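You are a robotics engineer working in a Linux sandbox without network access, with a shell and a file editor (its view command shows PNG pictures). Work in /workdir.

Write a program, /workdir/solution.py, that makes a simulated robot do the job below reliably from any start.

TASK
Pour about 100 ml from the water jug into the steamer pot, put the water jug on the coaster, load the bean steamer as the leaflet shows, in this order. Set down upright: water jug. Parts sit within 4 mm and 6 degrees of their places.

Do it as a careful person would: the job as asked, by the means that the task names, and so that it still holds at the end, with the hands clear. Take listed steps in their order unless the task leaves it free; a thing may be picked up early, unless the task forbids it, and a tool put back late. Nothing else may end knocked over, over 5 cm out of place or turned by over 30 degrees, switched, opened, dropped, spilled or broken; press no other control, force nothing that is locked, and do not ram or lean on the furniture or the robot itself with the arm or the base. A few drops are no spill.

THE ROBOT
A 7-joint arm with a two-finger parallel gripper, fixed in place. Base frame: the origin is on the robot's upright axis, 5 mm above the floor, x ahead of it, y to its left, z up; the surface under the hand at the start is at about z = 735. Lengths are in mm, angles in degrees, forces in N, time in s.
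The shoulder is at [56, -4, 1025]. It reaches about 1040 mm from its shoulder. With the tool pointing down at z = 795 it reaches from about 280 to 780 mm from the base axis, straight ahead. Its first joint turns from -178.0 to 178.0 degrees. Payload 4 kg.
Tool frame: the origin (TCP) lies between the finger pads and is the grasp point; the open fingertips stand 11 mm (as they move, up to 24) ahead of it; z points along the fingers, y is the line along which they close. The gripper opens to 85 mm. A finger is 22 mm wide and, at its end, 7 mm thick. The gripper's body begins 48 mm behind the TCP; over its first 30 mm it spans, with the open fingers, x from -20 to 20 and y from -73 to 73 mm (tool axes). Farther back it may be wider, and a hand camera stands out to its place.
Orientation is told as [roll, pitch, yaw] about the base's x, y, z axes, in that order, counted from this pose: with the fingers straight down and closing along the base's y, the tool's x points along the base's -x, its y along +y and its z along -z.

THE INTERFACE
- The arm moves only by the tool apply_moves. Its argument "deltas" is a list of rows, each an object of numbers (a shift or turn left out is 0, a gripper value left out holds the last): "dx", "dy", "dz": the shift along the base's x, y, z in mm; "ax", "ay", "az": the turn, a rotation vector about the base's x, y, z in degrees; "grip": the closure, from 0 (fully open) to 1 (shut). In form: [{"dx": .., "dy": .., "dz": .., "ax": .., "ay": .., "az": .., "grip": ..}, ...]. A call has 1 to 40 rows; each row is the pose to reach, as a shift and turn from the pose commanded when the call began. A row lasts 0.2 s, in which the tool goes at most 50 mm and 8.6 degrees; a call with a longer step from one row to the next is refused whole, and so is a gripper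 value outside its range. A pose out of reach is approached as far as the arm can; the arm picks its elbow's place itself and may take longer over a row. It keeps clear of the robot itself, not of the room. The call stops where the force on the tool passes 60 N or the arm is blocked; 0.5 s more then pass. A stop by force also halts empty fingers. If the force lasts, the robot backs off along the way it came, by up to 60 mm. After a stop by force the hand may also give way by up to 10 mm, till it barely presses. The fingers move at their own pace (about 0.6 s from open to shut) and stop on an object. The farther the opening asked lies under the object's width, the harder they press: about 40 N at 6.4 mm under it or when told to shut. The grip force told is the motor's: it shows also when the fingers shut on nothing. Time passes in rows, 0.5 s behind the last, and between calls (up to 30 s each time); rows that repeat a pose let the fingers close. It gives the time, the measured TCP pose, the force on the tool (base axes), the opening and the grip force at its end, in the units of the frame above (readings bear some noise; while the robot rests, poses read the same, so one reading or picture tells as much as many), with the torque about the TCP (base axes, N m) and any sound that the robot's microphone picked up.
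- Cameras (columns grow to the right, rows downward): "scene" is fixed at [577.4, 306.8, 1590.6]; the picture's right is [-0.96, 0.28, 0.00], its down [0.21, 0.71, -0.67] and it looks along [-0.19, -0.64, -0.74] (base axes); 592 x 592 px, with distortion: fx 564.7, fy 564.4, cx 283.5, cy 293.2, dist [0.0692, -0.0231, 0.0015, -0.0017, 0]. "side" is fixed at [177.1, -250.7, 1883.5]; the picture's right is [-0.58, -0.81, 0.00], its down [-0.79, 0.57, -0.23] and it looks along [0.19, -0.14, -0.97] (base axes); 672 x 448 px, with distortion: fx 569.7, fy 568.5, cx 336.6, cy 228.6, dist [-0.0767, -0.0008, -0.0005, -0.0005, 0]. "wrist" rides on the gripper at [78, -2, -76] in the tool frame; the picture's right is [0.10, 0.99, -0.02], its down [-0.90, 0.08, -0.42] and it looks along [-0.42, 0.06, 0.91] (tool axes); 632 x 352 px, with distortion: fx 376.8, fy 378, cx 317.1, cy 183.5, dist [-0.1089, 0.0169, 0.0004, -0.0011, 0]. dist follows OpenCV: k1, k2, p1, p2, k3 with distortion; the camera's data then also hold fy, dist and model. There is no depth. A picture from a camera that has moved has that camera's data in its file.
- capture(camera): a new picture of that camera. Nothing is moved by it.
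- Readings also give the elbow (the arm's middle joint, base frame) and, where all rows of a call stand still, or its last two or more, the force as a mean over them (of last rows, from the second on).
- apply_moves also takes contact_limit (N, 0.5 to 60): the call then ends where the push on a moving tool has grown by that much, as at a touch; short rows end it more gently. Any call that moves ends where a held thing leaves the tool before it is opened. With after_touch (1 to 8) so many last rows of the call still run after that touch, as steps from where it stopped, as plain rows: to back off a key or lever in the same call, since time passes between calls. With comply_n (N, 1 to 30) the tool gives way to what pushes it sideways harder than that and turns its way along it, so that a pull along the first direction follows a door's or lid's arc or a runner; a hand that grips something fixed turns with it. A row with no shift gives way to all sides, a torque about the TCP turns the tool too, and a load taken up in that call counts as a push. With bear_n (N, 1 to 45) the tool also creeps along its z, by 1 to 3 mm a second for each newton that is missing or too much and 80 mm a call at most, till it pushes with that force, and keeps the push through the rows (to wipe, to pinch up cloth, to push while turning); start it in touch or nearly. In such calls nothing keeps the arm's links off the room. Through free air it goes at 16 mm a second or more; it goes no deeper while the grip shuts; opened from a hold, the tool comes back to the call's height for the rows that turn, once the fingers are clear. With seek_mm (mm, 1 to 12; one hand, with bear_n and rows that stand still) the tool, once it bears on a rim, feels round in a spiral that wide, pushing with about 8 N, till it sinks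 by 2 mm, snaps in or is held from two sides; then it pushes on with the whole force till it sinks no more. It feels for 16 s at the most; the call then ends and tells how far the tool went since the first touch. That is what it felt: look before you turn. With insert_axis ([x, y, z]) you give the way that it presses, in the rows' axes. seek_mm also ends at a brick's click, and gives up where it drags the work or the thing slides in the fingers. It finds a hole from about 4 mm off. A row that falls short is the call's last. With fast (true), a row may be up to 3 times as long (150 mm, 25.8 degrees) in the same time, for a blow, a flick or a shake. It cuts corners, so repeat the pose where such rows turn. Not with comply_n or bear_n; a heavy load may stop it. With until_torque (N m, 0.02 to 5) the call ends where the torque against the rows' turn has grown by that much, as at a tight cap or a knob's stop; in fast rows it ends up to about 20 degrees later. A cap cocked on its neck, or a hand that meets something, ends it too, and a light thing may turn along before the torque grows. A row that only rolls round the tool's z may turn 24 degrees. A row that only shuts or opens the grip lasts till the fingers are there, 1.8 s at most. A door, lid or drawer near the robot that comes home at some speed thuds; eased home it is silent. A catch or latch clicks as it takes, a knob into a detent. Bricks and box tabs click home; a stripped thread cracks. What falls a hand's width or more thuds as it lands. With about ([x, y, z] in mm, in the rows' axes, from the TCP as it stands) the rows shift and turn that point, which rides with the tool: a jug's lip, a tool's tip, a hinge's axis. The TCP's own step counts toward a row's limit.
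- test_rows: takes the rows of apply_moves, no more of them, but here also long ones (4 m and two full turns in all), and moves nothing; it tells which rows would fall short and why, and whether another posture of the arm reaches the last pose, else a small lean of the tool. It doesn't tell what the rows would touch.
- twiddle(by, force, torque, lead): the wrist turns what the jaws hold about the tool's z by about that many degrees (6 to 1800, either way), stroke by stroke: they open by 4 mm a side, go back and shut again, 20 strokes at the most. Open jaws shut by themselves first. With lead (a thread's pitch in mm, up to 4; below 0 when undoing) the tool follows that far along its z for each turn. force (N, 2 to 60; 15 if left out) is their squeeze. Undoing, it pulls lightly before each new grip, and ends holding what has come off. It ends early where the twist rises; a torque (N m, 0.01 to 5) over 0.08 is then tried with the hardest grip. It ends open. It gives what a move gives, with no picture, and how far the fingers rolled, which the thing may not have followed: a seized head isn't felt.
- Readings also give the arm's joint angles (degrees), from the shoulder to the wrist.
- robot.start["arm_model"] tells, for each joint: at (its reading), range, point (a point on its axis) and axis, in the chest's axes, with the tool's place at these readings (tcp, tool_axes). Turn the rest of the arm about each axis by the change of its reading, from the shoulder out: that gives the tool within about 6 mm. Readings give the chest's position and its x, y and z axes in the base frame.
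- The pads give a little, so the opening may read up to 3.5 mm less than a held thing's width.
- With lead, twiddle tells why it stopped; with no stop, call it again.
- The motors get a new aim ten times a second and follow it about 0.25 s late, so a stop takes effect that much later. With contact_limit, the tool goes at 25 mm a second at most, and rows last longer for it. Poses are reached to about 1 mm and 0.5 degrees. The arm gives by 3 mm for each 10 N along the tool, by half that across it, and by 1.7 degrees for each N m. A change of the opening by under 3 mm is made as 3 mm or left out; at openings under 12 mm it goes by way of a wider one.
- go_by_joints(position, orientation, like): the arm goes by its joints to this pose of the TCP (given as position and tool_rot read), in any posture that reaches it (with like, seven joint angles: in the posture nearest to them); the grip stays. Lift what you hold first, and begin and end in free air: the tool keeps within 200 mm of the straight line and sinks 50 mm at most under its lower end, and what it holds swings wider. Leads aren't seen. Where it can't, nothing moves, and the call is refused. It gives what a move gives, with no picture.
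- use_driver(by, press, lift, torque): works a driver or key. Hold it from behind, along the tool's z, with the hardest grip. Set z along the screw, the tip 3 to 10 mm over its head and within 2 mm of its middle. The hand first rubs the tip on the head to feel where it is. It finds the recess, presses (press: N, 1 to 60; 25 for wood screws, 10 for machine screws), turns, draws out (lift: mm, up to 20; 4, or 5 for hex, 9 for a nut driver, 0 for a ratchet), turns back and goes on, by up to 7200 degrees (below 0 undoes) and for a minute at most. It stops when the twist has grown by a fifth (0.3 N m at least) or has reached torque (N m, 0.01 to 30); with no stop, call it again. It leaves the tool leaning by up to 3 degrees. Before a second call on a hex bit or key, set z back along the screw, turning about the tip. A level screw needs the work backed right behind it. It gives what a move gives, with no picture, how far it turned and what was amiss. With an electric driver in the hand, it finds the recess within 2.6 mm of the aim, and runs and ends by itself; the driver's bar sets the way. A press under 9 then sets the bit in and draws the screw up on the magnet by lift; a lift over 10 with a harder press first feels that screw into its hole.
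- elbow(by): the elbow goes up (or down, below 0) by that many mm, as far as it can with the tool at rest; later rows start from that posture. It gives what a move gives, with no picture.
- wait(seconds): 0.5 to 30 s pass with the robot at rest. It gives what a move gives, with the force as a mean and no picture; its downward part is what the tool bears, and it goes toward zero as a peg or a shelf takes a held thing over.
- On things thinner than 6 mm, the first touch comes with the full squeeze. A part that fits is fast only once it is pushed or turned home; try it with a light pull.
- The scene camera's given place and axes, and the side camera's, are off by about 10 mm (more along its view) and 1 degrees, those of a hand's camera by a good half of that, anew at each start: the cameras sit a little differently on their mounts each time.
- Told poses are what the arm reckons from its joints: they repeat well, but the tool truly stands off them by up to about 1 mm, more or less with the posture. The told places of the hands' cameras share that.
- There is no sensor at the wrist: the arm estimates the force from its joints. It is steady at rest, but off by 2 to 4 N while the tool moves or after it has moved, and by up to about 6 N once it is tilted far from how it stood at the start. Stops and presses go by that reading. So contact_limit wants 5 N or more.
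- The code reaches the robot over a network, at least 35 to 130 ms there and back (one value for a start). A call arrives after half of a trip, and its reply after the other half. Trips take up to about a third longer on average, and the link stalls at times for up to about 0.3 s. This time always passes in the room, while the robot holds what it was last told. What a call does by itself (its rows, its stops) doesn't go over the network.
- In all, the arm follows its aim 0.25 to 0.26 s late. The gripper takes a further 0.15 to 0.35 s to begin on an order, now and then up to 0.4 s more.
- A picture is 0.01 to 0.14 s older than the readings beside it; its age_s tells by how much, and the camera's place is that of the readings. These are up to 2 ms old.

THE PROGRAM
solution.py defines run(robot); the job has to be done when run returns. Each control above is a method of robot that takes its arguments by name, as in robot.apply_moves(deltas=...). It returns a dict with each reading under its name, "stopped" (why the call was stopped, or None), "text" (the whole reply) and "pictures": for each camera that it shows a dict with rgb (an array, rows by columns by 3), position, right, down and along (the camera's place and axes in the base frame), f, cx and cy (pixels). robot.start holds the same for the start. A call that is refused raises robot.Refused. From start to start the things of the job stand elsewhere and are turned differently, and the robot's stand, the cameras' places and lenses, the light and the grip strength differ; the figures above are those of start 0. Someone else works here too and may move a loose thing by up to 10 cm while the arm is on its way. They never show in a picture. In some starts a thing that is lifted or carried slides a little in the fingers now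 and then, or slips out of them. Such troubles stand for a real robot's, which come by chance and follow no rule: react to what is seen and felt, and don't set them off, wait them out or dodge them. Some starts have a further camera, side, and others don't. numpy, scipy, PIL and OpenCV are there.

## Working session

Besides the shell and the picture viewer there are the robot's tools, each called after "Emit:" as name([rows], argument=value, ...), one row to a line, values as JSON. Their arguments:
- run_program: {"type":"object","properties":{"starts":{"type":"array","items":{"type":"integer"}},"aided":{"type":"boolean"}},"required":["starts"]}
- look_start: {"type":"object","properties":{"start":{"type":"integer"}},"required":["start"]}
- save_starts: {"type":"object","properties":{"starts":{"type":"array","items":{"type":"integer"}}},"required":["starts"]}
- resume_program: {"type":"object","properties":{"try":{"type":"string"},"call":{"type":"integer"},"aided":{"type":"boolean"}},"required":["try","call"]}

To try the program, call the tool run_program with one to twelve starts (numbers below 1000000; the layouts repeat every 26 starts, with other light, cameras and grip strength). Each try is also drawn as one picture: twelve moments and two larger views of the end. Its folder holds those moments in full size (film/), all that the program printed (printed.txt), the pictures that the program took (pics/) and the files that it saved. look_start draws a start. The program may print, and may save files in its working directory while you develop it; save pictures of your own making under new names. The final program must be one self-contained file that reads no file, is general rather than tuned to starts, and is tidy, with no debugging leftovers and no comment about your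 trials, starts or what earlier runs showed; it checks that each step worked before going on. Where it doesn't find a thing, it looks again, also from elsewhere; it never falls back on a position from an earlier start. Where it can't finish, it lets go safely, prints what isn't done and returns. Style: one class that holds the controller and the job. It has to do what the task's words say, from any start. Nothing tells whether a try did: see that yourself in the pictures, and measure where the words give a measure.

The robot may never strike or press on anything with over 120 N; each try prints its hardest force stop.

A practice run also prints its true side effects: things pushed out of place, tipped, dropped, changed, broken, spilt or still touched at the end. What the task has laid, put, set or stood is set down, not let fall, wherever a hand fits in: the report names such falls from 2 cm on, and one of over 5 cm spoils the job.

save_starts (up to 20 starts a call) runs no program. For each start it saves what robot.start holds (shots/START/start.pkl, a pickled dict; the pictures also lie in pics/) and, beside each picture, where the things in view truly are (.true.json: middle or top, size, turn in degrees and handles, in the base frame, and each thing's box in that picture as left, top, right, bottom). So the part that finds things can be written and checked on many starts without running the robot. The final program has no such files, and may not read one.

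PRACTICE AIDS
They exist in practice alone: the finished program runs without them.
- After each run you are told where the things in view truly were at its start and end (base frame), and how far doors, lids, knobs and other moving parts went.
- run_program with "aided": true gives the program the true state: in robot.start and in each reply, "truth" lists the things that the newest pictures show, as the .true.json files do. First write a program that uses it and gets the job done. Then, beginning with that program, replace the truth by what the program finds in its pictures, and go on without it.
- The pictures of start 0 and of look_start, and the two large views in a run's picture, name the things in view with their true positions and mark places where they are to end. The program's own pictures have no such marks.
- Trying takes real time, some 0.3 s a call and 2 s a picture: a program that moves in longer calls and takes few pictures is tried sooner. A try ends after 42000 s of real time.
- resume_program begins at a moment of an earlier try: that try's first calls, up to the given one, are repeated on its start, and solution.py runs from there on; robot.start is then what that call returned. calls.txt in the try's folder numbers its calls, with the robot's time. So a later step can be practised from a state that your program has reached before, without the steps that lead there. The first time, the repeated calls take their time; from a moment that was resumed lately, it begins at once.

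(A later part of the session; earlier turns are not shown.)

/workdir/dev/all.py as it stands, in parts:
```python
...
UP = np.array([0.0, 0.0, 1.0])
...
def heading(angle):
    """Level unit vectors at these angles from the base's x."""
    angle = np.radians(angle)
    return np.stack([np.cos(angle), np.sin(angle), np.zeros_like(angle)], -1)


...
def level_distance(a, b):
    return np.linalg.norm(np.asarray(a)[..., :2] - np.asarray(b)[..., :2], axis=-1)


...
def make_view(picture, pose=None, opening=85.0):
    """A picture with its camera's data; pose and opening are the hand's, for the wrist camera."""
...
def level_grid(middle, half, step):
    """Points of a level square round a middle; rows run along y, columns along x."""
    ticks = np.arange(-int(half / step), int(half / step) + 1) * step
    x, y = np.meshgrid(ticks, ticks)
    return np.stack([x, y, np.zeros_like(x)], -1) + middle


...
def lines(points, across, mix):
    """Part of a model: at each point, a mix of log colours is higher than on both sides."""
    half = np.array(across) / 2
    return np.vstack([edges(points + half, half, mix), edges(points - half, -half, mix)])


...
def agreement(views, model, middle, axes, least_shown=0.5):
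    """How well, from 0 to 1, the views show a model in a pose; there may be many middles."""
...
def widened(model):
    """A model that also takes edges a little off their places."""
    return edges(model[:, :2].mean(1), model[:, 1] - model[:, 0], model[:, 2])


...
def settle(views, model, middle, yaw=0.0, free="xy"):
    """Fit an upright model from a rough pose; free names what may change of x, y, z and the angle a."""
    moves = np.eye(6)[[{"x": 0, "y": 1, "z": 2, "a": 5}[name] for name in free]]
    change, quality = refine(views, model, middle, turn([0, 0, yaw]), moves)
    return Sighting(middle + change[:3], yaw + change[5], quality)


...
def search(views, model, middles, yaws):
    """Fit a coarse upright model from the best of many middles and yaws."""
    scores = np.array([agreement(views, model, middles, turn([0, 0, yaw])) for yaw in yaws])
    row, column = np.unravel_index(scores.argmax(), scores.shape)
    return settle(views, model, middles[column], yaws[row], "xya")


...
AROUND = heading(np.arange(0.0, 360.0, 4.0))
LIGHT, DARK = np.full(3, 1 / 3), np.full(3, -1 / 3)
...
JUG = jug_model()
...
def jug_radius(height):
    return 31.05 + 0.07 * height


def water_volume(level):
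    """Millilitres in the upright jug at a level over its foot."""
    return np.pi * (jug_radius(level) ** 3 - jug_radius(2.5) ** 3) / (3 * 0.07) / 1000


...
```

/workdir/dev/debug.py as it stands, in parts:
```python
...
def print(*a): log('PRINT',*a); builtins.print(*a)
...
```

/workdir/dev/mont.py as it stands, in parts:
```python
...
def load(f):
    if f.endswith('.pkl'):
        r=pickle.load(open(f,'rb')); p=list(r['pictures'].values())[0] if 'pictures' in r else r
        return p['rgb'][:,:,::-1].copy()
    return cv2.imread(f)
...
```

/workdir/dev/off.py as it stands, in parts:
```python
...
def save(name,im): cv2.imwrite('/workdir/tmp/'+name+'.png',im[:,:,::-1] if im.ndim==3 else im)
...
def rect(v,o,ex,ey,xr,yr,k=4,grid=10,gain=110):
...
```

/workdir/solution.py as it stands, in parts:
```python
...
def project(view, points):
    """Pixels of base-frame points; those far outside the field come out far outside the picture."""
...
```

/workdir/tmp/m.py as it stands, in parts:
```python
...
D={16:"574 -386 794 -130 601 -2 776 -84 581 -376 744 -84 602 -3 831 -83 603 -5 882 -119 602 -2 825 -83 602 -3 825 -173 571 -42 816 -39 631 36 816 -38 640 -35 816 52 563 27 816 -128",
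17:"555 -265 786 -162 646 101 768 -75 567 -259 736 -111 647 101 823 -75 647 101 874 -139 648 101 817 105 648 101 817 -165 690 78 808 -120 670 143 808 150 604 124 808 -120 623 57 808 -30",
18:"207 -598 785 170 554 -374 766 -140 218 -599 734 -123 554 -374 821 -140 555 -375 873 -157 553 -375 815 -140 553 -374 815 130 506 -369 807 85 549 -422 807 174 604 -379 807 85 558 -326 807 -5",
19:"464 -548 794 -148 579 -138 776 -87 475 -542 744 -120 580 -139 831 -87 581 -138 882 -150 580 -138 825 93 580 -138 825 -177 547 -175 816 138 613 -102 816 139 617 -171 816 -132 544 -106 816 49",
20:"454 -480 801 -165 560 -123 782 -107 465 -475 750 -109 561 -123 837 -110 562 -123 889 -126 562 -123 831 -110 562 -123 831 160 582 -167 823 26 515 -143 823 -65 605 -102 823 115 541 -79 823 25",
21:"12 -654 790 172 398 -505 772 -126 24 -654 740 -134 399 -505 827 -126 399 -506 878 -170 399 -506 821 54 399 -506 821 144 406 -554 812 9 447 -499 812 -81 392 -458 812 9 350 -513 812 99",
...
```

View /workdir/tmp/a.png

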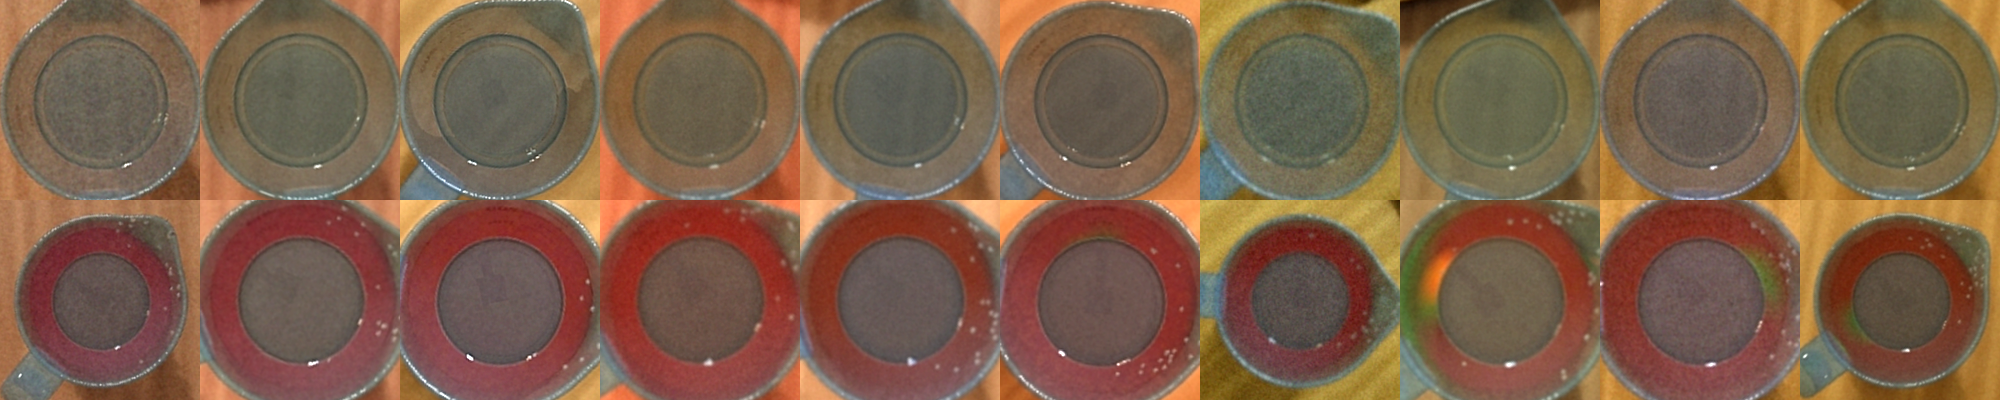

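```bash
cd /workdir && cmp solution.py dev/final_v1.py && echo same && cat tmp/w.py && ls && ls tries 2>/dev/null | tail -15
```

```text
same
exec(open('tmp/m.py').read().split('for k,s in D.items')[0])
S={16:(724,-404,788,-88),17:(710,-287,780,-85),18:(326,-703,779,-128),19:(632,-521,788,-86),20:(619,-498,795,-101),21:(107,-812,784,-137),22:(187,-789,779,-139),23:(646,-511,792,-106),24:(612,-520,791,-91),25:(641,-531,789,-92)}
tiles=[[],[]]
for k in S:
    F=sorted(glob.glob(f'runs/035_start{k}/pics/*_wrist.json'),key=lambda f:int(f.split('/')[-1].split('_')[0]));C=[json.load(open(f)) for f in F];o=[]
    for n,J in enumerate((np.array(S[k],float),np.array(D[k].split()[:4],float))):
        foot=J[:3]-11.3*heading(J[3])-47.5*UP
        I=[i for i,c in enumerate(C) if level_distance(c['position'],foot)<75 and c['position'][2]-foot[2]<380 and c['along'][2]<-0.93];i=I[-n]
        v=make_view({**C[i],'rgb':cv2.imread(F[i][:-4]+'png')[:,:,::-1]})
        s=search([v],widened(JUG),level_grid(foot,20,2.).reshape(-1,3),[J[3]]);s=settle([v],JUG,s.middle,s.yaw,'xyza')
        l,q=water_level([v],s.middle,(20.,5.)[n]);o.append((water_volume(l),q))
        tiles[n].append(rect(v,s.middle+l*UP,X,Y,(-50,50),(-50,50),2,0))
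    print(k,f"before {o[0][0]:.0f} (q{o[0][1]:.2f}) after {o[1][0]:.0f} (q{o[1][1]:.2f}) poured {o[0][0]-o[1][0]:.0f}")
save('a',np.vstack([np.hstack(t) for t in tiles]))
dev
pics
runs
shots
solution.py
start0
tmp
```

```bash
cd /workdir && grep -n "def \|^class " solution.py
```

```text
36:def turn(vector):
41:def turn_vector(matrix):
45:def lean_of(axes):
49:def heading(angle):
55:def bearing(vector):
59:def wrap(angle, period=360.0):
63:def at_height(point, z):
67:def level_distance(a, b):
71:def tool_axes(yaw, pitch=0.0, roll=0.0):
76:def pose_of(reading):
81:def eased(seconds):
90:def make_view(picture, pose=None, opening=85.0):
102:def project(view, points):
117:def camera_rays(view, pixels):
125:def on_plane(view, pixels, z):
131:def sample(image, pixels):
142:def hole_pattern():
146:def dark_dots(view, sigma):
160:def match_holes(view, z, near=None, reach=130.0, least=30):
197:def level_pattern(view, holes, z):
205:def pattern_pose(view, holes, z):
209:    def error(x):
216:def remounted(view, error):
221:def calibrate(sightings, z):
228:    def error(x):
241:def clear_of_hand(view):
260:def level_grid(middle, half, step):
267:def seen_at(view, points):
273:def correlate(image, kernel):
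277:def ring_score(views, grid, radius):
296:def disc_contrast(views, grid, radius, mix):
312:def best_places(score, grid, least, apart=30.0):
319:def best_sightings(scores, yaws, grid, least, apart):
328:def soften(step):
332:def edges(points, outward, mix=(0, 0, 0)):
338:def lines(points, across, mix):
344:def mirrored(*parts):
350:def placed(model, height, yaw):
355:def agreement(views, model, middle, axes, least_shown=0.5):
367:def climb(score, start, steps):
378:def widened(model):
383:def refine(views, model, middle, axes, moves):
385:    def score(x, shape):
394:def settle(views, model, middle, yaw=0.0, free="xy"):
401:def confirmed(view, model, thing):
407:def search(views, model, middles, yaws):
414:def best_yaw(views, model, middle, yaws):
428:def handles_model(height):
433:def divider_model(colour):
439:def divider_end_model(colour):
446:def bundle_model(side_mix):
453:def jug_model():
479:def pot_places(views, grid):
483:def lid_places(views, grid):
489:def coaster_places(views, grid):
494:def jug_places(views, grid):
499:def fit_pot(views, place):
504:def fit_leaning_lid(views, knobs):
515:def fit_lid(views, place):
525:def fit_coaster(views, place):
529:def fit_jug(views, place):
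540:def seen_near(name, view, known):
547:def fit_basket(view, foot, reach=130.0, near_yaw=None):
559:def fit_divided_basket(view, foot, yaw):
567:def find_dividers(views, grid, colour):
589:def find_bundles(views, grid):
600:    def beside(yaw, along, across):
614:def refit_bundle(views, bundle):
621:def band_shift(before, after, middle):
631:def jug_radius(height):
635:def water_volume(level):
640:def water_level(views, foot, lowest=8.0):
648:def volume_kept(tilt):
669:def fingertip(opening):
674:def hand_balls(opening):
686:def posts_of(name, thing):
692:def hand_room(position, axes, opening, posts):
701:def floor_room(own, posts):
706:def carried(grasp, thing, middle, yaw):
712:def way_out(axes, opening):
719:def handle_grasp(jug):
725:def body_grasp(jug, angle):
731:def wall_grasp(basket, angle, side, pitch):
736:def divider_grasp(divider, end, pitch):
742:def knob_grasp(lid, yaw, pitch):
747:def bundle_grasp(bundle, angle, pitch, roll, opening=35.0):
756:def lean_in_basket(basket, middle, yaw):
763:class BeanSteamerJob:
766:    def __init__(self, robot):
792:    def position(self):
796:    def axes(self):
800:    def opening(self):
803:    def azimuth(self, point):
806:    def posture(self, position, axes):
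823:    def follow(self, poses, **options):
840:    def glide(self, position, axes=None, speed=120.0, spin=30.0, **options):
848:    def feel(self, position, axes, slack, speed, force=7.0):
862:    def polar(self, position, axes):
872:    def arc(self, start, end, shares):
879:        def pose(share, bow):
884:        def misses(bow):
890:    def sweep(self, position, axes, speed, spin):
897:    def go_by_joints(self, position, axes):
904:    def go_home(self):
907:    def change_posture(self, position, axes):
921:    def raise_elbow(self):
926:    def above(self, position, axes, height=None):
934:    def travel(self, position, axes, speed=200.0, spin=36.0):
950:    def room_on_way(self, position, axes, opening, posts, hover=0.0):
958:    def posts(self, without=(), **changed):
964:    def set_opening(self, width):
967:    def check_hold(self):
972:    def room_for(self, name, grasp, **changed):
980:    def choose(self, name, grasp_of, choices, **changed):
991:    def take(self, name, grasp_of, arguments, refit):
1014:    def pose_in_hand(self, thing, view):
1020:    def seen_in_hand(self, name, model, view):
1031:    def lined_up(self, name):
1036:    def slide_seen(self, thing, model, view):
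1042:    def lower(self, position, axes, over=9.0, speed=10.0, force=7.0):
1047:    def withdraw(self):
1050:    def release(self, opening=None):
1055:    def set_down(self, grasp, **pace):
1061:    def let_go(self):
1081:    def snap(self):
1085:    def picture_from(self, stations):
1097:    def look(self, target, distance, yaws=None, lean=0.0):
1107:    def survey(self, again=False):
1117:    def whole_table(self, height=0.0):
1120:    def find_fixtures(self):
1129:    def calibrate_camera(self):
1157:    def inspect_round(self, name, place):
1166:    def inspect_basket(self, name, place):
1176:    def inspect_divider(self, name, place):
1185:    def inspect_bundle(self, name, place):
1197:    def twist_of_basket(self):
1214:    def on_table(self, place):
1219:    def in_basket(self, place):
1222:    def may_be(self, name, place):
1227:    def likely_places(self, name):
1242:    def places_to_try(self, name):
1256:    def locate(self, name):
1271:    def find_things(self):
1280:    def bundle_choice(self, name, lean=None, **changed):
1293:    def take_bundle(self, name, view, arguments):
1303:    def free_place(self, name, grasp):
1320:    def shift_bundle(self, name, view):
1329:    def make_room(self, **changed):
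1339:    def side_room(self, grasp):
1344:    def inspect_jug(self):
1355:    def grip_jug(self, grasp_of, arguments):
1359:    def turn_jug(self, jug):
1377:    def parked_jug(self):
1386:    def take_jug(self):
1394:    def glance(self, name):
1412:    def pouring_poses(self, lip, yaw, tilts):
1422:    def bring_jug_over_pot(self):
1437:    def tip_jug(self, lip, yaw, keep):
1446:    def pour(self):
1463:    def stand_jug(self):
1475:    def park_jug(self, limits=(3.0, 4.0, 10.0)):
1492:    def grip_basket(self, refit):
1501:    def stack_basket(self):
1533:    def press(self, point, yaw):
1543:    def lower_divider(self, name, angle):
1566:    def insert_divider(self, name, angle):
1585:    def see_basket(self, view):
1593:    def bundle_place(self, angle):
1600:    def laying_pose(self, name, angle):
1606:    def lay_bundle(self, name, angle):
1623:    def load_bundle(self, name, angle):
1644:    def strayed_bundles(self, view, limit):
1652:    def turn_basket(self, angle):
1664:    def check_load(self):
1680:    def take_lid(self):
1692:    def lid_carried_to(self, middle):
1696:    def lid_in_hand(self, view):
1707:    def close_lid(self):
1731:    def open_lid(self):
1738:    def cover_load(self):
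1750:    def attempt(self, what, step):
1761:    def steps(self):
1772:    def run(self):
1781:def run(robot):
```

```bash
cd /workdir && sed -n 1,35p solution.py && sed -n 626,668p solution.py && sed -n 1340,1490p solution.py
```

```text
"""Pours water from the jug into the steamer pot, stands the jug on its coaster and loads the bean steamer.

Things are found with the wrist camera, by fitting models of their outlines to its pictures. The camera is first
calibrated on the holes in the basket's floor. Lengths are in millimetres and angles in degrees, in the base frame.
The "middle" of a round thing is that of its foot, and the middle of a divider is that of its top edge.
"""
from collections import namedtuple
from contextlib import suppress
from functools import partial

import cv2
import numpy as np
from scipy import ndimage, optimize
from scipy.spatial import cKDTree
from scipy.spatial.transform import Rotation

UP = np.array([0.0, 0.0, 1.0])
TOOL_DOWN = np.diag([-1.0, 1.0, -1.0])
HOLE_RINGS = ((14, 8), (26, 12), (38, 20), (50, 24), (62, 32))

JUG_HEIGHT, LIP_RADIUS = 95.0, 41.0
BUNDLE_HEIGHT, BUNDLE_RING = 11.3, 49.5
KNOB_HEIGHT = 46.0
SIDE_PITCH = 66.0
HOVER = 60.0
SWINGING_HEIGHT = 240.0
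PORTION = 100.0
GENTLY = {"speed": 110.0, "spin": 20.0}

Sighting = namedtuple("Sighting", "middle yaw quality")
Grasp = namedtuple("Grasp", "position axes opening squeeze width")


# ---------------------------------------------------------------- geometry

    return np.linalg.norm(0.5 * np.array(corner) - 12)


# ---------------------------------------------------------------- the water

def jug_radius(height):
    return 31.05 + 0.07 * height


def water_volume(level):
    """Millilitres in the upright jug at a level over its foot."""
    return np.pi * (jug_radius(level) ** 3 - jug_radius(2.5) ** 3) / (3 * 0.07) / 1000


def water_level(views, foot, lowest=8.0):
    """The height of the water's dark edge over the jug's foot, and how clear it is."""
    levels = np.arange(lowest, 80.0, 0.25)
    scores = [agreement(views, lines((jug_radius(level) - 1.2) * AROUND + level * UP, 1.3 * AROUND, DARK), foot,
                        np.eye(3)) for level in levels]
    return levels[np.argmax(scores)], max(scores)


def volume_kept(tilt):
    """Millilitres that stay in the jug when it is tipped over its spout by so many degrees."""
    height = np.arange(2.75, JUG_HEIGHT, 0.5)
    radius = jug_radius(height)
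    edge = np.clip((LIP_RADIUS - (JUG_HEIGHT - height) / np.tan(np.radians(tilt))) / radius, -1, 1)
    return np.sum(radius ** 2 * (np.arccos(edge) - edge * np.sqrt(1 - edge ** 2))) * 0.5 / 1000


# ---------------------------------------------------------------- grasps and room for the hand

SHAPES = {"pot": [(0, 0, 70, 83), (98, 0, 60, 28), (-98, 0, 60, 28)],
          "basket": [(0, 0, 60, 83), (98, 0, 50, 28), (-98, 0, 50, 28)],
          "lid": [(0, 0, 14, 84), (0, 0, 28, 55), (0, 0, 56, 18)],
          "coaster": [(0, 0, 6, 48)],
          "jug": [(0, 0, 95, 41), (-30, 0, 95, 17), (48, 0, 89, 12), (61, 0, 89, 12)],
          "divider": [(x, 0, 0, 3) for x in range(-75, 76, 10)],
          "bundle": [(x, 0, 12, 13) for x in (-19, -7, 7, 19)],
          "leaflet": [(z / 2 + 8, y, z, 20) for z in range(25, 266, 30) for y in range(-195, 196, 30)],
          "wall": [(20000, 0, 2000, 20003)]}


        """Room for a side grasp of the jug. The wrist has to stay on the side away from the wall."""
        slant = wrap(bearing(grasp.axes[:, 2]) - self.azimuth(grasp.position))
        return self.room_for("jug", grasp) if -60 < slant < 30 else -100.0

    def inspect_jug(self):
        """Locate the jug; the first time, also read how much water it holds."""
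        jug, view = self.locate("jug")
        if self.water_at_start is None:
            views = [view, self.look(jug.middle + 50 * UP, 230, lean=24)]
            level, clearness = water_level(views, settle(views, JUG, jug.middle, jug.yaw, "xyza").middle, lowest=20.0)
            if clearness < 0.05:
                raise RuntimeError("the water's level can't be read")
            self.water_at_start = water_volume(level)
        return jug

    def grip_jug(self, grasp_of, arguments):
        jug = self.things["jug"]
        self.take("jug", grasp_of, arguments, lambda view: settle([view], JUG, jug.middle, jug.yaw))

    def turn_jug(self, jug):
        """Take the jug round its body and turn it on the spot, so that its handle can be reached."""
        plans = []
        for angle in (55, 45, 35, -35, -45, -55, 62, -62):
            grasp = body_grasp(jug, angle)
            for slant in (0, 8, -8, 16, -16, 22, -22):
                turned = jug._replace(yaw=self.azimuth(jug.middle) - 90 + slant)
                room = min(map(self.side_room, (grasp, body_grasp(turned, angle), handle_grasp(turned))))
                plans.append((min(room, 12) - abs(slant) / 10, angle, turned))
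        room, angle, turned = max(plans, key=lambda plan: plan[0])
        self.grip_jug(body_grasp, (angle,) if room > 1 else None)
        there = carried(self.held, self.things["jug"], turned.middle, turned.yaw)
        self.glide(self.position + 10 * UP, speed=20)
        self.glide(there.position + 10 * UP, there.axes, spin=18)
        self.lower(there.position, there.axes, speed=6)
        self.release()
        self.things["jug"] = turned

    def parked_jug(self):
        """The jug as it is to stand on the coaster. The nearer that is, the more the hand has to come in aslant."""
        middle = self.things["coaster"].middle + 6 * UP
        jugs = [Sighting(middle, self.azimuth(middle) - 90 + slant, 1.0)
                for slant in (-5, -15, -25, -35, 5, -45, -55, 15, -65)]
        others = self.posts(("jug", "coaster"))
        return max(jugs, key=lambda jug: min(self.side_room(handle_grasp(jug)), 12)
                   - 3 * (floor_room(posts_of("jug", jug)[1:], others) < 3))

    def take_jug(self):
        jug = self.inspect_jug()
        if self.side_room(handle_grasp(jug)) < 4:
            self.turn_jug(jug)
            self.inspect_jug()
        self.grip_jug(handle_grasp, ())
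        self.glide(self.position + 30 * UP, speed=30)

    def glance(self, name):
        """With the jug in hand, look past it to see where the pot or the coaster is now. Gives the picture."""
        for _ in range(4):
            known = self.things[name].middle
            axes = turn([0, 0, self.azimuth(known) - 25 - bearing(self.held.axes[:, 2])]) @ self.held.axes
            sights = [axes @ self.camera_axes @ [0.45, rise, 1] for rise in (0.15, 0.05, -0.05, -0.15)]
            stands = [known + sight * 310 / sight[2] - axes @ self.camera_place for sight in sights]
            stand = next((stand for stand in stands if self.posture(stand, axes) is not None), stands[-1])
            self.travel(stand, axes, **GENTLY)
            view = self.snap()
            seen = seen_near(name, view, known)
            if seen.quality < 0.25:
                break
            if level_distance(seen.middle, known) < 4:
                return view
            self.things[name] = seen
        raise RuntimeError(f"the {name} isn't where it was seen")

    def pouring_poses(self, lip, yaw, tilts):
        """Tool poses that keep the jug's spout low over the pot, and its base over the pot as well, for the drips."""
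        pot, poses = self.things["pot"].middle, []
        for tilt in tilts:
            axes = (turn(-tilt * heading(yaw)) @ turn([0, 0, yaw - self.things["jug"].yaw - 90]) @ self.held.axes)
            base = 70 + np.interp(tilt, [0, 20, 52, 62, 75], [35, 15, -10, -5, 6])
            height = base + max(JUG_HEIGHT * np.cos(np.radians(tilt)) - 13 * np.sin(np.radians(tilt)), 8)
            poses.append((pot + 28 * heading(yaw + 90) + height * UP - axes @ lip, axes))
        return poses

    def bring_jug_over_pot(self):
        """Gives the spout's place in the tool frame and the hand's yaw. Looks twice if the pot doesn't show below."""
        for _ in range(2):
            jug = self.seen_in_hand("jug", JUG, self.glance("pot"))
            lip = self.axes.T @ (jug.middle - 46 * heading(jug.yaw) + JUG_HEIGHT * UP - self.position)
            pot = self.things["pot"]
            yaw = min(self.azimuth(pot.middle) - np.array([20, 30, 40, 50, 60]),
                      key=lambda yaw: sum(self.posture(*pose) is None
                                          for pose in self.pouring_poses(lip, yaw, range(0, 81, 10))))
            self.travel(*self.pouring_poses(lip, yaw, [0])[0], **GENTLY)
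            seen = settle([self.snap()], POT, pot.middle, pot.yaw)
            if seen.quality > 0.12 and level_distance(seen.middle, pot.middle) < 6:
                break
        return lip, yaw

    def tip_jug(self, lip, yaw, keep):
        """Tip the jug so far that it keeps so many millilitres, and right it again."""
        tilts = np.arange(88.0, 5.0, -0.5)
        brim, last = np.interp([self.water_at_start + 25, keep], [volume_kept(tilt) for tilt in tilts], tilts)
        flowing = np.r_[brim + (last - brim) * eased(3.2), np.full(9, last), last + (brim - last) * eased(1.4)]
        for part in (brim * eased(brim / 16), flowing, np.r_[np.full(5, brim), brim * (1 - eased(brim / 20))]):
            self.follow(self.pouring_poses(lip, yaw, part))
        self.reading = self.robot.wait(seconds=2.0)

    def pour(self):
        """Pour the portion; tip further only if two pictures clearly show too much left in the jug."""
        self.locate("pot")
        self.locate("coaster")
        self.make_room(jug=self.parked_jug())
        self.take_jug()
        keep = self.water_at_start - PORTION
        for _ in range(3):
            self.tip_jug(*self.bring_jug_over_pot(), keep)
            level, clearness = np.min([water_level([view], self.seen_in_hand("jug", JUG, view).middle, 4.0)
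                                       for view in (self.snap(), self.glance("pot"))], axis=0)
            missing = PORTION - self.water_at_start + water_volume(level)
            if missing < 10 or clearness < 0.07:
                return
            keep -= min(missing, 12)
        raise RuntimeError("too little water came out")

    def stand_jug(self):
        self.glance("coaster")
        goal = self.parked_jug()
        there = carried(self.held, self.things["jug"], goal.middle, goal.yaw)
        self.travel(there.position + 35 * UP, there.axes, **GENTLY)
        position = self.position + goal.middle - self.seen_in_hand("jug", JUG, self.snap()).middle
        self.glide(position + 18 * UP, there.axes, speed=30)
        if self.lower(position, there.axes) > 12:
            raise RuntimeError("something is in the way on the coaster")
        self.release()
        self.things["jug"] = goal

    def park_jug(self, limits=(3.0, 4.0, 10.0)):
        """Stand the jug on the coaster, and again if it is then seen off the middle."""
        for limit in limits:
            if self.held:
                self.stand_jug()
            jug, view = self.locate("jug")
            coaster = seen_near("coaster", view, self.things["coaster"].middle)
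            if coaster.quality > 0.35:
                self.things["coaster"] = coaster
            known = self.things["coaster"].middle
            if level_distance(jug.middle, known) < limit and level_distance(coaster.middle, known) < 12:
                return
            self.take_jug()
        raise RuntimeError("the jug isn't in the middle of the coaster")

    # ------------------------------------------------------------ the steamer
```

```bash
cd /workdir && cat tmp/m.py; for k in 16 17 18 19 20 21 22 23 24 25; do echo "== $k"; cat runs/035_start$k/printed.txt; done; ls runs/035_start24
```

```text
exec(open('dev/off.py').read())
# jug, pot, coaster, basket, lid, 2 dividers, 4 bundles: x y z yaw
D={16:"574 -386 794 -130 601 -2 776 -84 581 -376 744 -84 602 -3 831 -83 603 -5 882 -119 602 -2 825 -83 602 -3 825 -173 571 -42 816 -39 631 36 816 -38 640 -35 816 52 563 27 816 -128",
17:"555 -265 786 -162 646 101 768 -75 567 -259 736 -111 647 101 823 -75 647 101 874 -139 648 101 817 105 648 101 817 -165 690 78 808 -120 670 143 808 150 604 124 808 -120 623 57 808 -30",
18:"207 -598 785 170 554 -374 766 -140 218 -599 734 -123 554 -374 821 -140 555 -375 873 -157 553 -375 815 -140 553 -374 815 130 506 -369 807 85 549 -422 807 174 604 -379 807 85 558 -326 807 -5",
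19:"464 -548 794 -148 579 -138 776 -87 475 -542 744 -120 580 -139 831 -87 581 -138 882 -150 580 -138 825 93 580 -138 825 -177 547 -175 816 138 613 -102 816 139 617 -171 816 -132 544 -106 816 49",
20:"454 -480 801 -165 560 -123 782 -107 465 -475 750 -109 561 -123 837 -110 562 -123 889 -126 562 -123 831 -110 562 -123 831 160 582 -167 823 26 515 -143 823 -65 605 -102 823 115 541 -79 823 25",
21:"12 -654 790 172 398 -505 772 -126 24 -654 740 -134 399 -505 827 -126 399 -506 878 -170 399 -506 821 54 399 -506 821 144 406 -554 812 9 447 -499 812 -81 392 -458 812 9 350 -513 812 99",
22:"67 -669 785 177 394 -454 767 -133 79 -668 735 -118 393 -452 822 -133 393 -452 873 172 392 -453 816 47 393 -452 816 137 395 -501 807 -178 343 -454 807 92 392 -403 807 -178 442 -451 807 92",
23:"521 -533 798 -144 624 -148 780 -99 529 -525 748 -112 625 -148 835 -99 626 -150 886 -123 625 -149 829 81 625 -148 829 -9 664 -120 820 -53 654 -188 820 36 584 -177 820 -54 596 -109 820 36",
24:"448 -451 797 -177 573 -98 778 -94 456 -448 746 -106 575 -99 833 -94 575 -100 885 -128 575 -99 827 86 575 -99 827 176 543 -63 819 -139 613 -66 819 131 607 -136 819 41 537 -131 819 -49",
25:"474 -483 795 -142 652 -137 777 -109 483 -476 745 -92 654 -137 832 -108 654 -137 883 -105 653 -137 826 -108 653 -137 826 -18 699 -115 817 116 611 -158 817 117 677 -181 817 27 632 -93 817 27"}
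for k,s in D.items():
    J,P,C,B,L,*R=np.array(s.split(),float).reshape(-1,4);e=[]
    for t in R[2:]:
        a=B[3]+45+90*np.floor((bearing(t-B)-B[3])/90);e.append((level_distance(t,B[:3]+49.5*heading(a)),abs(wrap(t[3]-a-90,180))))
    print(k,f"jug {level_distance(J[:3]-11.3*heading(J[3]),C):.1f} basket {level_distance(B,P):.1f}/{wrap(B[3]-P[3],180):.0f} dz {B[2]-P[2]:.0f} lid {level_distance(L,B):.1f} dz {L[2]-P[2]:.0f} div {max(level_distance(t,B) for t in R[:2]):.1f} dz {[int(t[2]-B[2]) for t in R[:2]]} beans",np.max(e,0))
== 16
The water is poured, the jug is on the coaster and the steamer is loaded.
== 17
The water is poured, the jug is on the coaster and the steamer is loaded.
== 18
The water is poured, the jug is on the coaster and the steamer is loaded.
== 19
Trying to set the basket on the pot: the basket isn't where it was seen.
The water is poured, the jug is on the coaster and the steamer is loaded.
== 20
The water is poured, the jug is on the coaster and the steamer is loaded.
== 21
Trying to put on the lid: the fingers didn't close on the lid.
The water is poured, the jug is on the coaster and the steamer is loaded.
== 22
The water is poured, the jug is on the coaster and the steamer is loaded.
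== 23
Trying to pour the water: there is no room to grip the fourth bundle.
Trying to put on the lid: the lid isn't where it was seen.
The water is poured, the jug is on the coaster and the steamer is loaded.
== 24
Trying to put in the yellow divider: it slipped out of the fingers.
The water is poured, the jug is on the coaster and the steamer is loaded.
== 25
The water is poured, the jug is on the coaster and the steamer is loaded.
calls.txt
film
film.png
pics
printed.txt
solution.py
```

```bash
cd /workdir && cat > tmp/w2.py <<'EOF'
exec(open('tmp/m.py').read().split('for k,s in D.items')[0])
S={16:(724,-404,788,-88),17:(710,-287,780,-85),18:(326,-703,779,-128),19:(632,-521,788,-86),20:(619,-498,795,-101),21:(107,-812,784,-137),22:(187,-789,779,-139),23:(646,-511,792,-106),24:(612,-520,791,-91),25:(641,-531,789,-92)}
from scipy.signal import find_peaks
def peaks(v,foot):
    L=np.arange(3,80,.25)
    s=np.array([agreement([v],lines((jug_radius(l)-1.2)*AROUND+l*UP,1.3*AROUND,DARK),foot,np.eye(3)) for l in L])
    p,_=find_peaks(s,distance=24); p=p[np.argsort(-s[p])][:3]
    return [(L[i],s[i]) for i in p]
tiles=[[],[]]
for k in S:
    F=sorted(glob.glob(f'runs/035_start{k}/pics/*_wrist.json'),key=lambda f:int(f.split('/')[-1].split('_')[0]));C=[json.load(open(f)) for f in F]
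    for n,J in enumerate((np.array(S[k],float),np.array(D[k].split()[:4],float))):
        foot=J[:3]-11.3*heading(J[3])-47.5*UP
        I=[i for i,c in enumerate(C) if level_distance(c['position'],foot)<75 and c['position'][2]-foot[2]<380 and c['along'][2]<-0.93];i=I[-n]
        im=cv2.imread(F[i][:-4]+'png')[:,:,::-1]
        v=make_view({**C[i],'rgb':im})
        s=search([v],widened(JUG),level_grid(foot,20,2.).reshape(-1,3),[J[3]]);s=settle([v],JUG,s.middle,s.yaw,'xyza')
        P=peaks(v,s.middle)
        print(k,('before','after')[n],F[i].split('/')[-1],f'jug q{s.quality:.2f} off',np.round(s.middle-foot,1),[f"{l:.1f}mm={water_volume(l):.0f}ml q{q:.2f}" for l,q in P])
        if k in (16,17,22,25):
            tiles[n].append(rect(v,s.middle+10*UP,X,Y,(-60,60),(-60,60),3.2,0))
save('a',np.vstack([np.hstack(t) for t in tiles]))
EOF
python3 tmp/w2.py
```

```text
16 before 097_wrist.json jug q0.43 off [ 1.8 -7.6  1.5] ['39.2mm=122ml q0.17', '11.2mm=27ml q0.05', '56.8mm=187ml q0.01']
16 after 470_wrist.json jug q0.44 off [ 0.5 -7.6  1.3] ['78.0mm=273ml q0.09', '5.2mm=8ml q0.07', '33.0mm=100ml q0.04']
17 before 100_wrist.json jug q0.44 off [-7.4  5.5 -2.2] ['40.0mm=125ml q0.26', '12.2mm=31ml q0.08', '79.5mm=279ml q0.02']
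17 after 518_wrist.json jug q0.45 off [-7.8  7.  -2.9] ['10.0mm=23ml q0.18', '29.8mm=89ml q0.08', '74.0mm=256ml q0.03']
18 before 094_wrist.json jug q0.49 off [-6.9  1.6  9. ] ['40.2mm=126ml q0.30', '14.5mm=38ml q0.08', '78.8mm=276ml q0.03']
18 after 524_wrist.json jug q0.51 off [-6.8  2.1  9. ] ['10.5mm=25ml q0.22', '77.8mm=272ml q0.11', '29.0mm=86ml q0.09']
19 before 090_wrist.json jug q0.48 off [ 1.2  7.3 -8.6] ['39.5mm=123ml q0.18', '13.2mm=34ml q0.04', '79.0mm=277ml q0.01']
19 after 521_wrist.json jug q0.48 off [ 2.5  6.8 -9.5] ['10.0mm=23ml q0.10', '31.0mm=93ml q0.07', '71.2mm=245ml q0.03']
20 before 102_wrist.json jug q0.48 off [ 1.  -1.3 -4.5] ['40.0mm=125ml q0.22', '12.8mm=32ml q0.05', '58.0mm=192ml q0.00']
20 after 597_wrist.json jug q0.47 off [ 0.1 -1.2 -4.6] ['10.5mm=25ml q0.11', '31.2mm=94ml q0.09', '79.5mm=279ml q0.06']
21 before 090_wrist.json jug q0.50 off [ 1.1 -3.3 -8.8] ['40.2mm=126ml q0.23', '11.0mm=27ml q0.06', '77.8mm=272ml q0.02']
21 after 543_wrist.json jug q0.52 off [ 0.4 -3.3 -8.8] ['8.8mm=19ml q0.11', '78.2mm=274ml q0.09', '32.5mm=98ml q0.05']
22 before 099_wrist.json jug q0.50 off [ 7.  -2.9  6.9] ['39.2mm=122ml q0.15', '10.2mm=24ml q0.02', '58.8mm=195ml q0.00']
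22 after 537_wrist.json jug q0.51 off [ 6.3 -3.4  6.6] ['77.8mm=272ml q0.06', '36.2mm=111ml q0.05', '6.8mm=13ml q0.04']
23 before 095_wrist.json jug q0.48 off [-5.8  0.3  6.4] ['39.2mm=122ml q0.19', '12.2mm=31ml q0.07', '79.5mm=279ml q0.03']
23 after 611_wrist.json jug q0.46 off [-6.5  0.4  6. ] ['8.5mm=19ml q0.14', '30.2mm=90ml q0.07', '77.5mm=271ml q0.07']
24 before 096_wrist.json jug q0.51 off [-6.1 -4.1  1.6] ['40.0mm=125ml q0.24', '13.2mm=34ml q0.07', '57.2mm=189ml q0.01']
24 after 567_wrist.json jug q0.52 off [-7.1 -2.1  1.4] ['9.5mm=22ml q0.17', '29.8mm=89ml q0.07', '68.0mm=232ml q0.03']
25 before 098_wrist.json jug q0.50 off [ 9.4 -2.  -5.8] ['40.0mm=125ml q0.17', '9.8mm=23ml q0.05', '78.5mm=275ml q0.02']
25 after 586_wrist.json jug q0.52 off [ 8.8 -3.4 -6.1] ['76.0mm=264ml q0.07', '6.8mm=13ml q0.06', '34.0mm=103ml q0.06']
```

View /workdir/tmp/a.png

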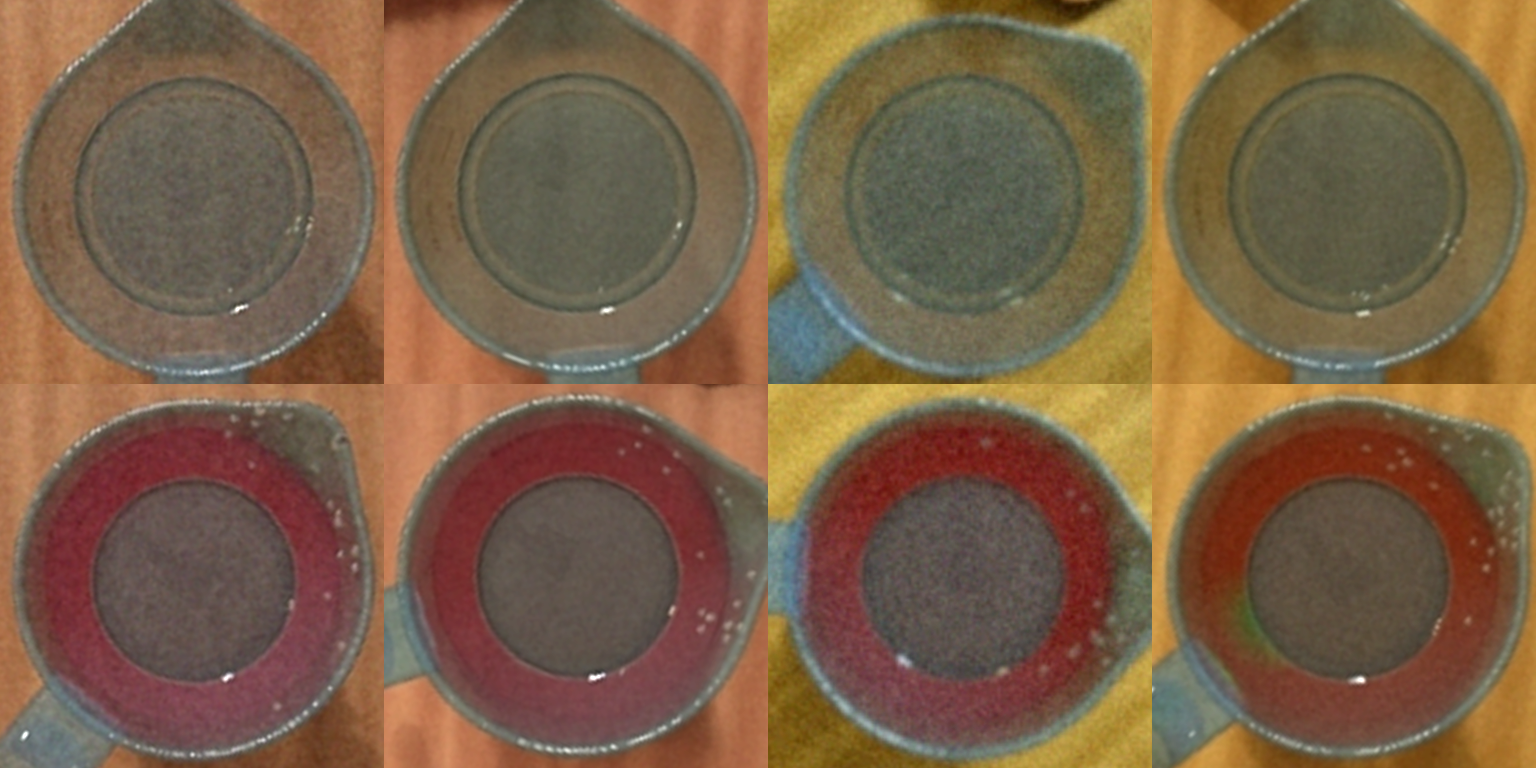

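```bash
cd /workdir && cat > tmp/w3.py <<'EOF'
exec(open('tmp/m.py').read().split('for k,s in D.items')[0])
before={16:122,17:125,18:126,19:123,20:125,21:126,22:122,23:122,24:125,25:125}
A=np.radians(np.arange(0,360,2.));R=np.c_[np.cos(A),np.sin(A),0*A]
for k in D:
    F=sorted(glob.glob(f'runs/035_start{k}/pics/*_wrist.json'),key=lambda f:int(f.split('/')[-1].split('_')[0]));C=[json.load(open(f)) for f in F]
    J=np.array(D[k].split()[:4],float)
    foot=J[:3]-11.3*heading(J[3])-47.5*UP
    i=[i for i,c in enumerate(C) if level_distance(c['position'],foot)<75 and c['position'][2]-foot[2]<380 and c['along'][2]<-0.93][-1]
    im=cv2.imread(F[i][:-4]+'png')[:,:,::-1]
    v=make_view({**C[i],'rgb':im})
    s=search([v],widened(JUG),level_grid(foot,20,2.).reshape(-1,3),[J[3]]);s=settle([v],JUG,s.middle,s.yaw,'xyza')
    red=im[:,:,0].astype(float)-im[:,:,1]
    def ring(l,d):
        p=project(v,s.middle+(jug_radius(l)-1.2+d)*R+l*UP)
        p=p[0] if isinstance(p,tuple) else p
        return ndimage.map_coordinates(red,[p[:,1],p[:,0]],order=1)
    L=np.arange(0,80,.25)
    sc=[np.mean(ring(l,1.0)-ring(l,-1.0)) for l in L]
    l=L[np.argmax(sc)]
    print(k,f'level {l:.2f} left {water_volume(l):.0f} step {max(sc):.0f} poured {before[k]-water_volume(l):.0f}')
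EOF
python3 tmp/w3.py; cmp solution.py runs/035_start25/solution.py && echo "solution is the one tried"; grep -n "truth\|open(\|imread\|imwrite\|pickle" solution.py
```

```text
16 level 18.75 left 52 step 18 poured 70
17 level 18.50 left 51 step 21 poured 74
18 level 19.25 left 53 step 18 poured 73
19 level 19.00 left 52 step 18 poured 71
20 level 19.50 left 54 step 17 poured 71
21 level 20.50 left 57 step 19 poured 69
22 level 20.00 left 56 step 15 poured 66
23 level 18.25 left 50 step 19 poured 72
24 level 19.00 left 52 step 14 poured 73
25 level 20.25 left 57 step 14 poured 68
solution is the one tried
```

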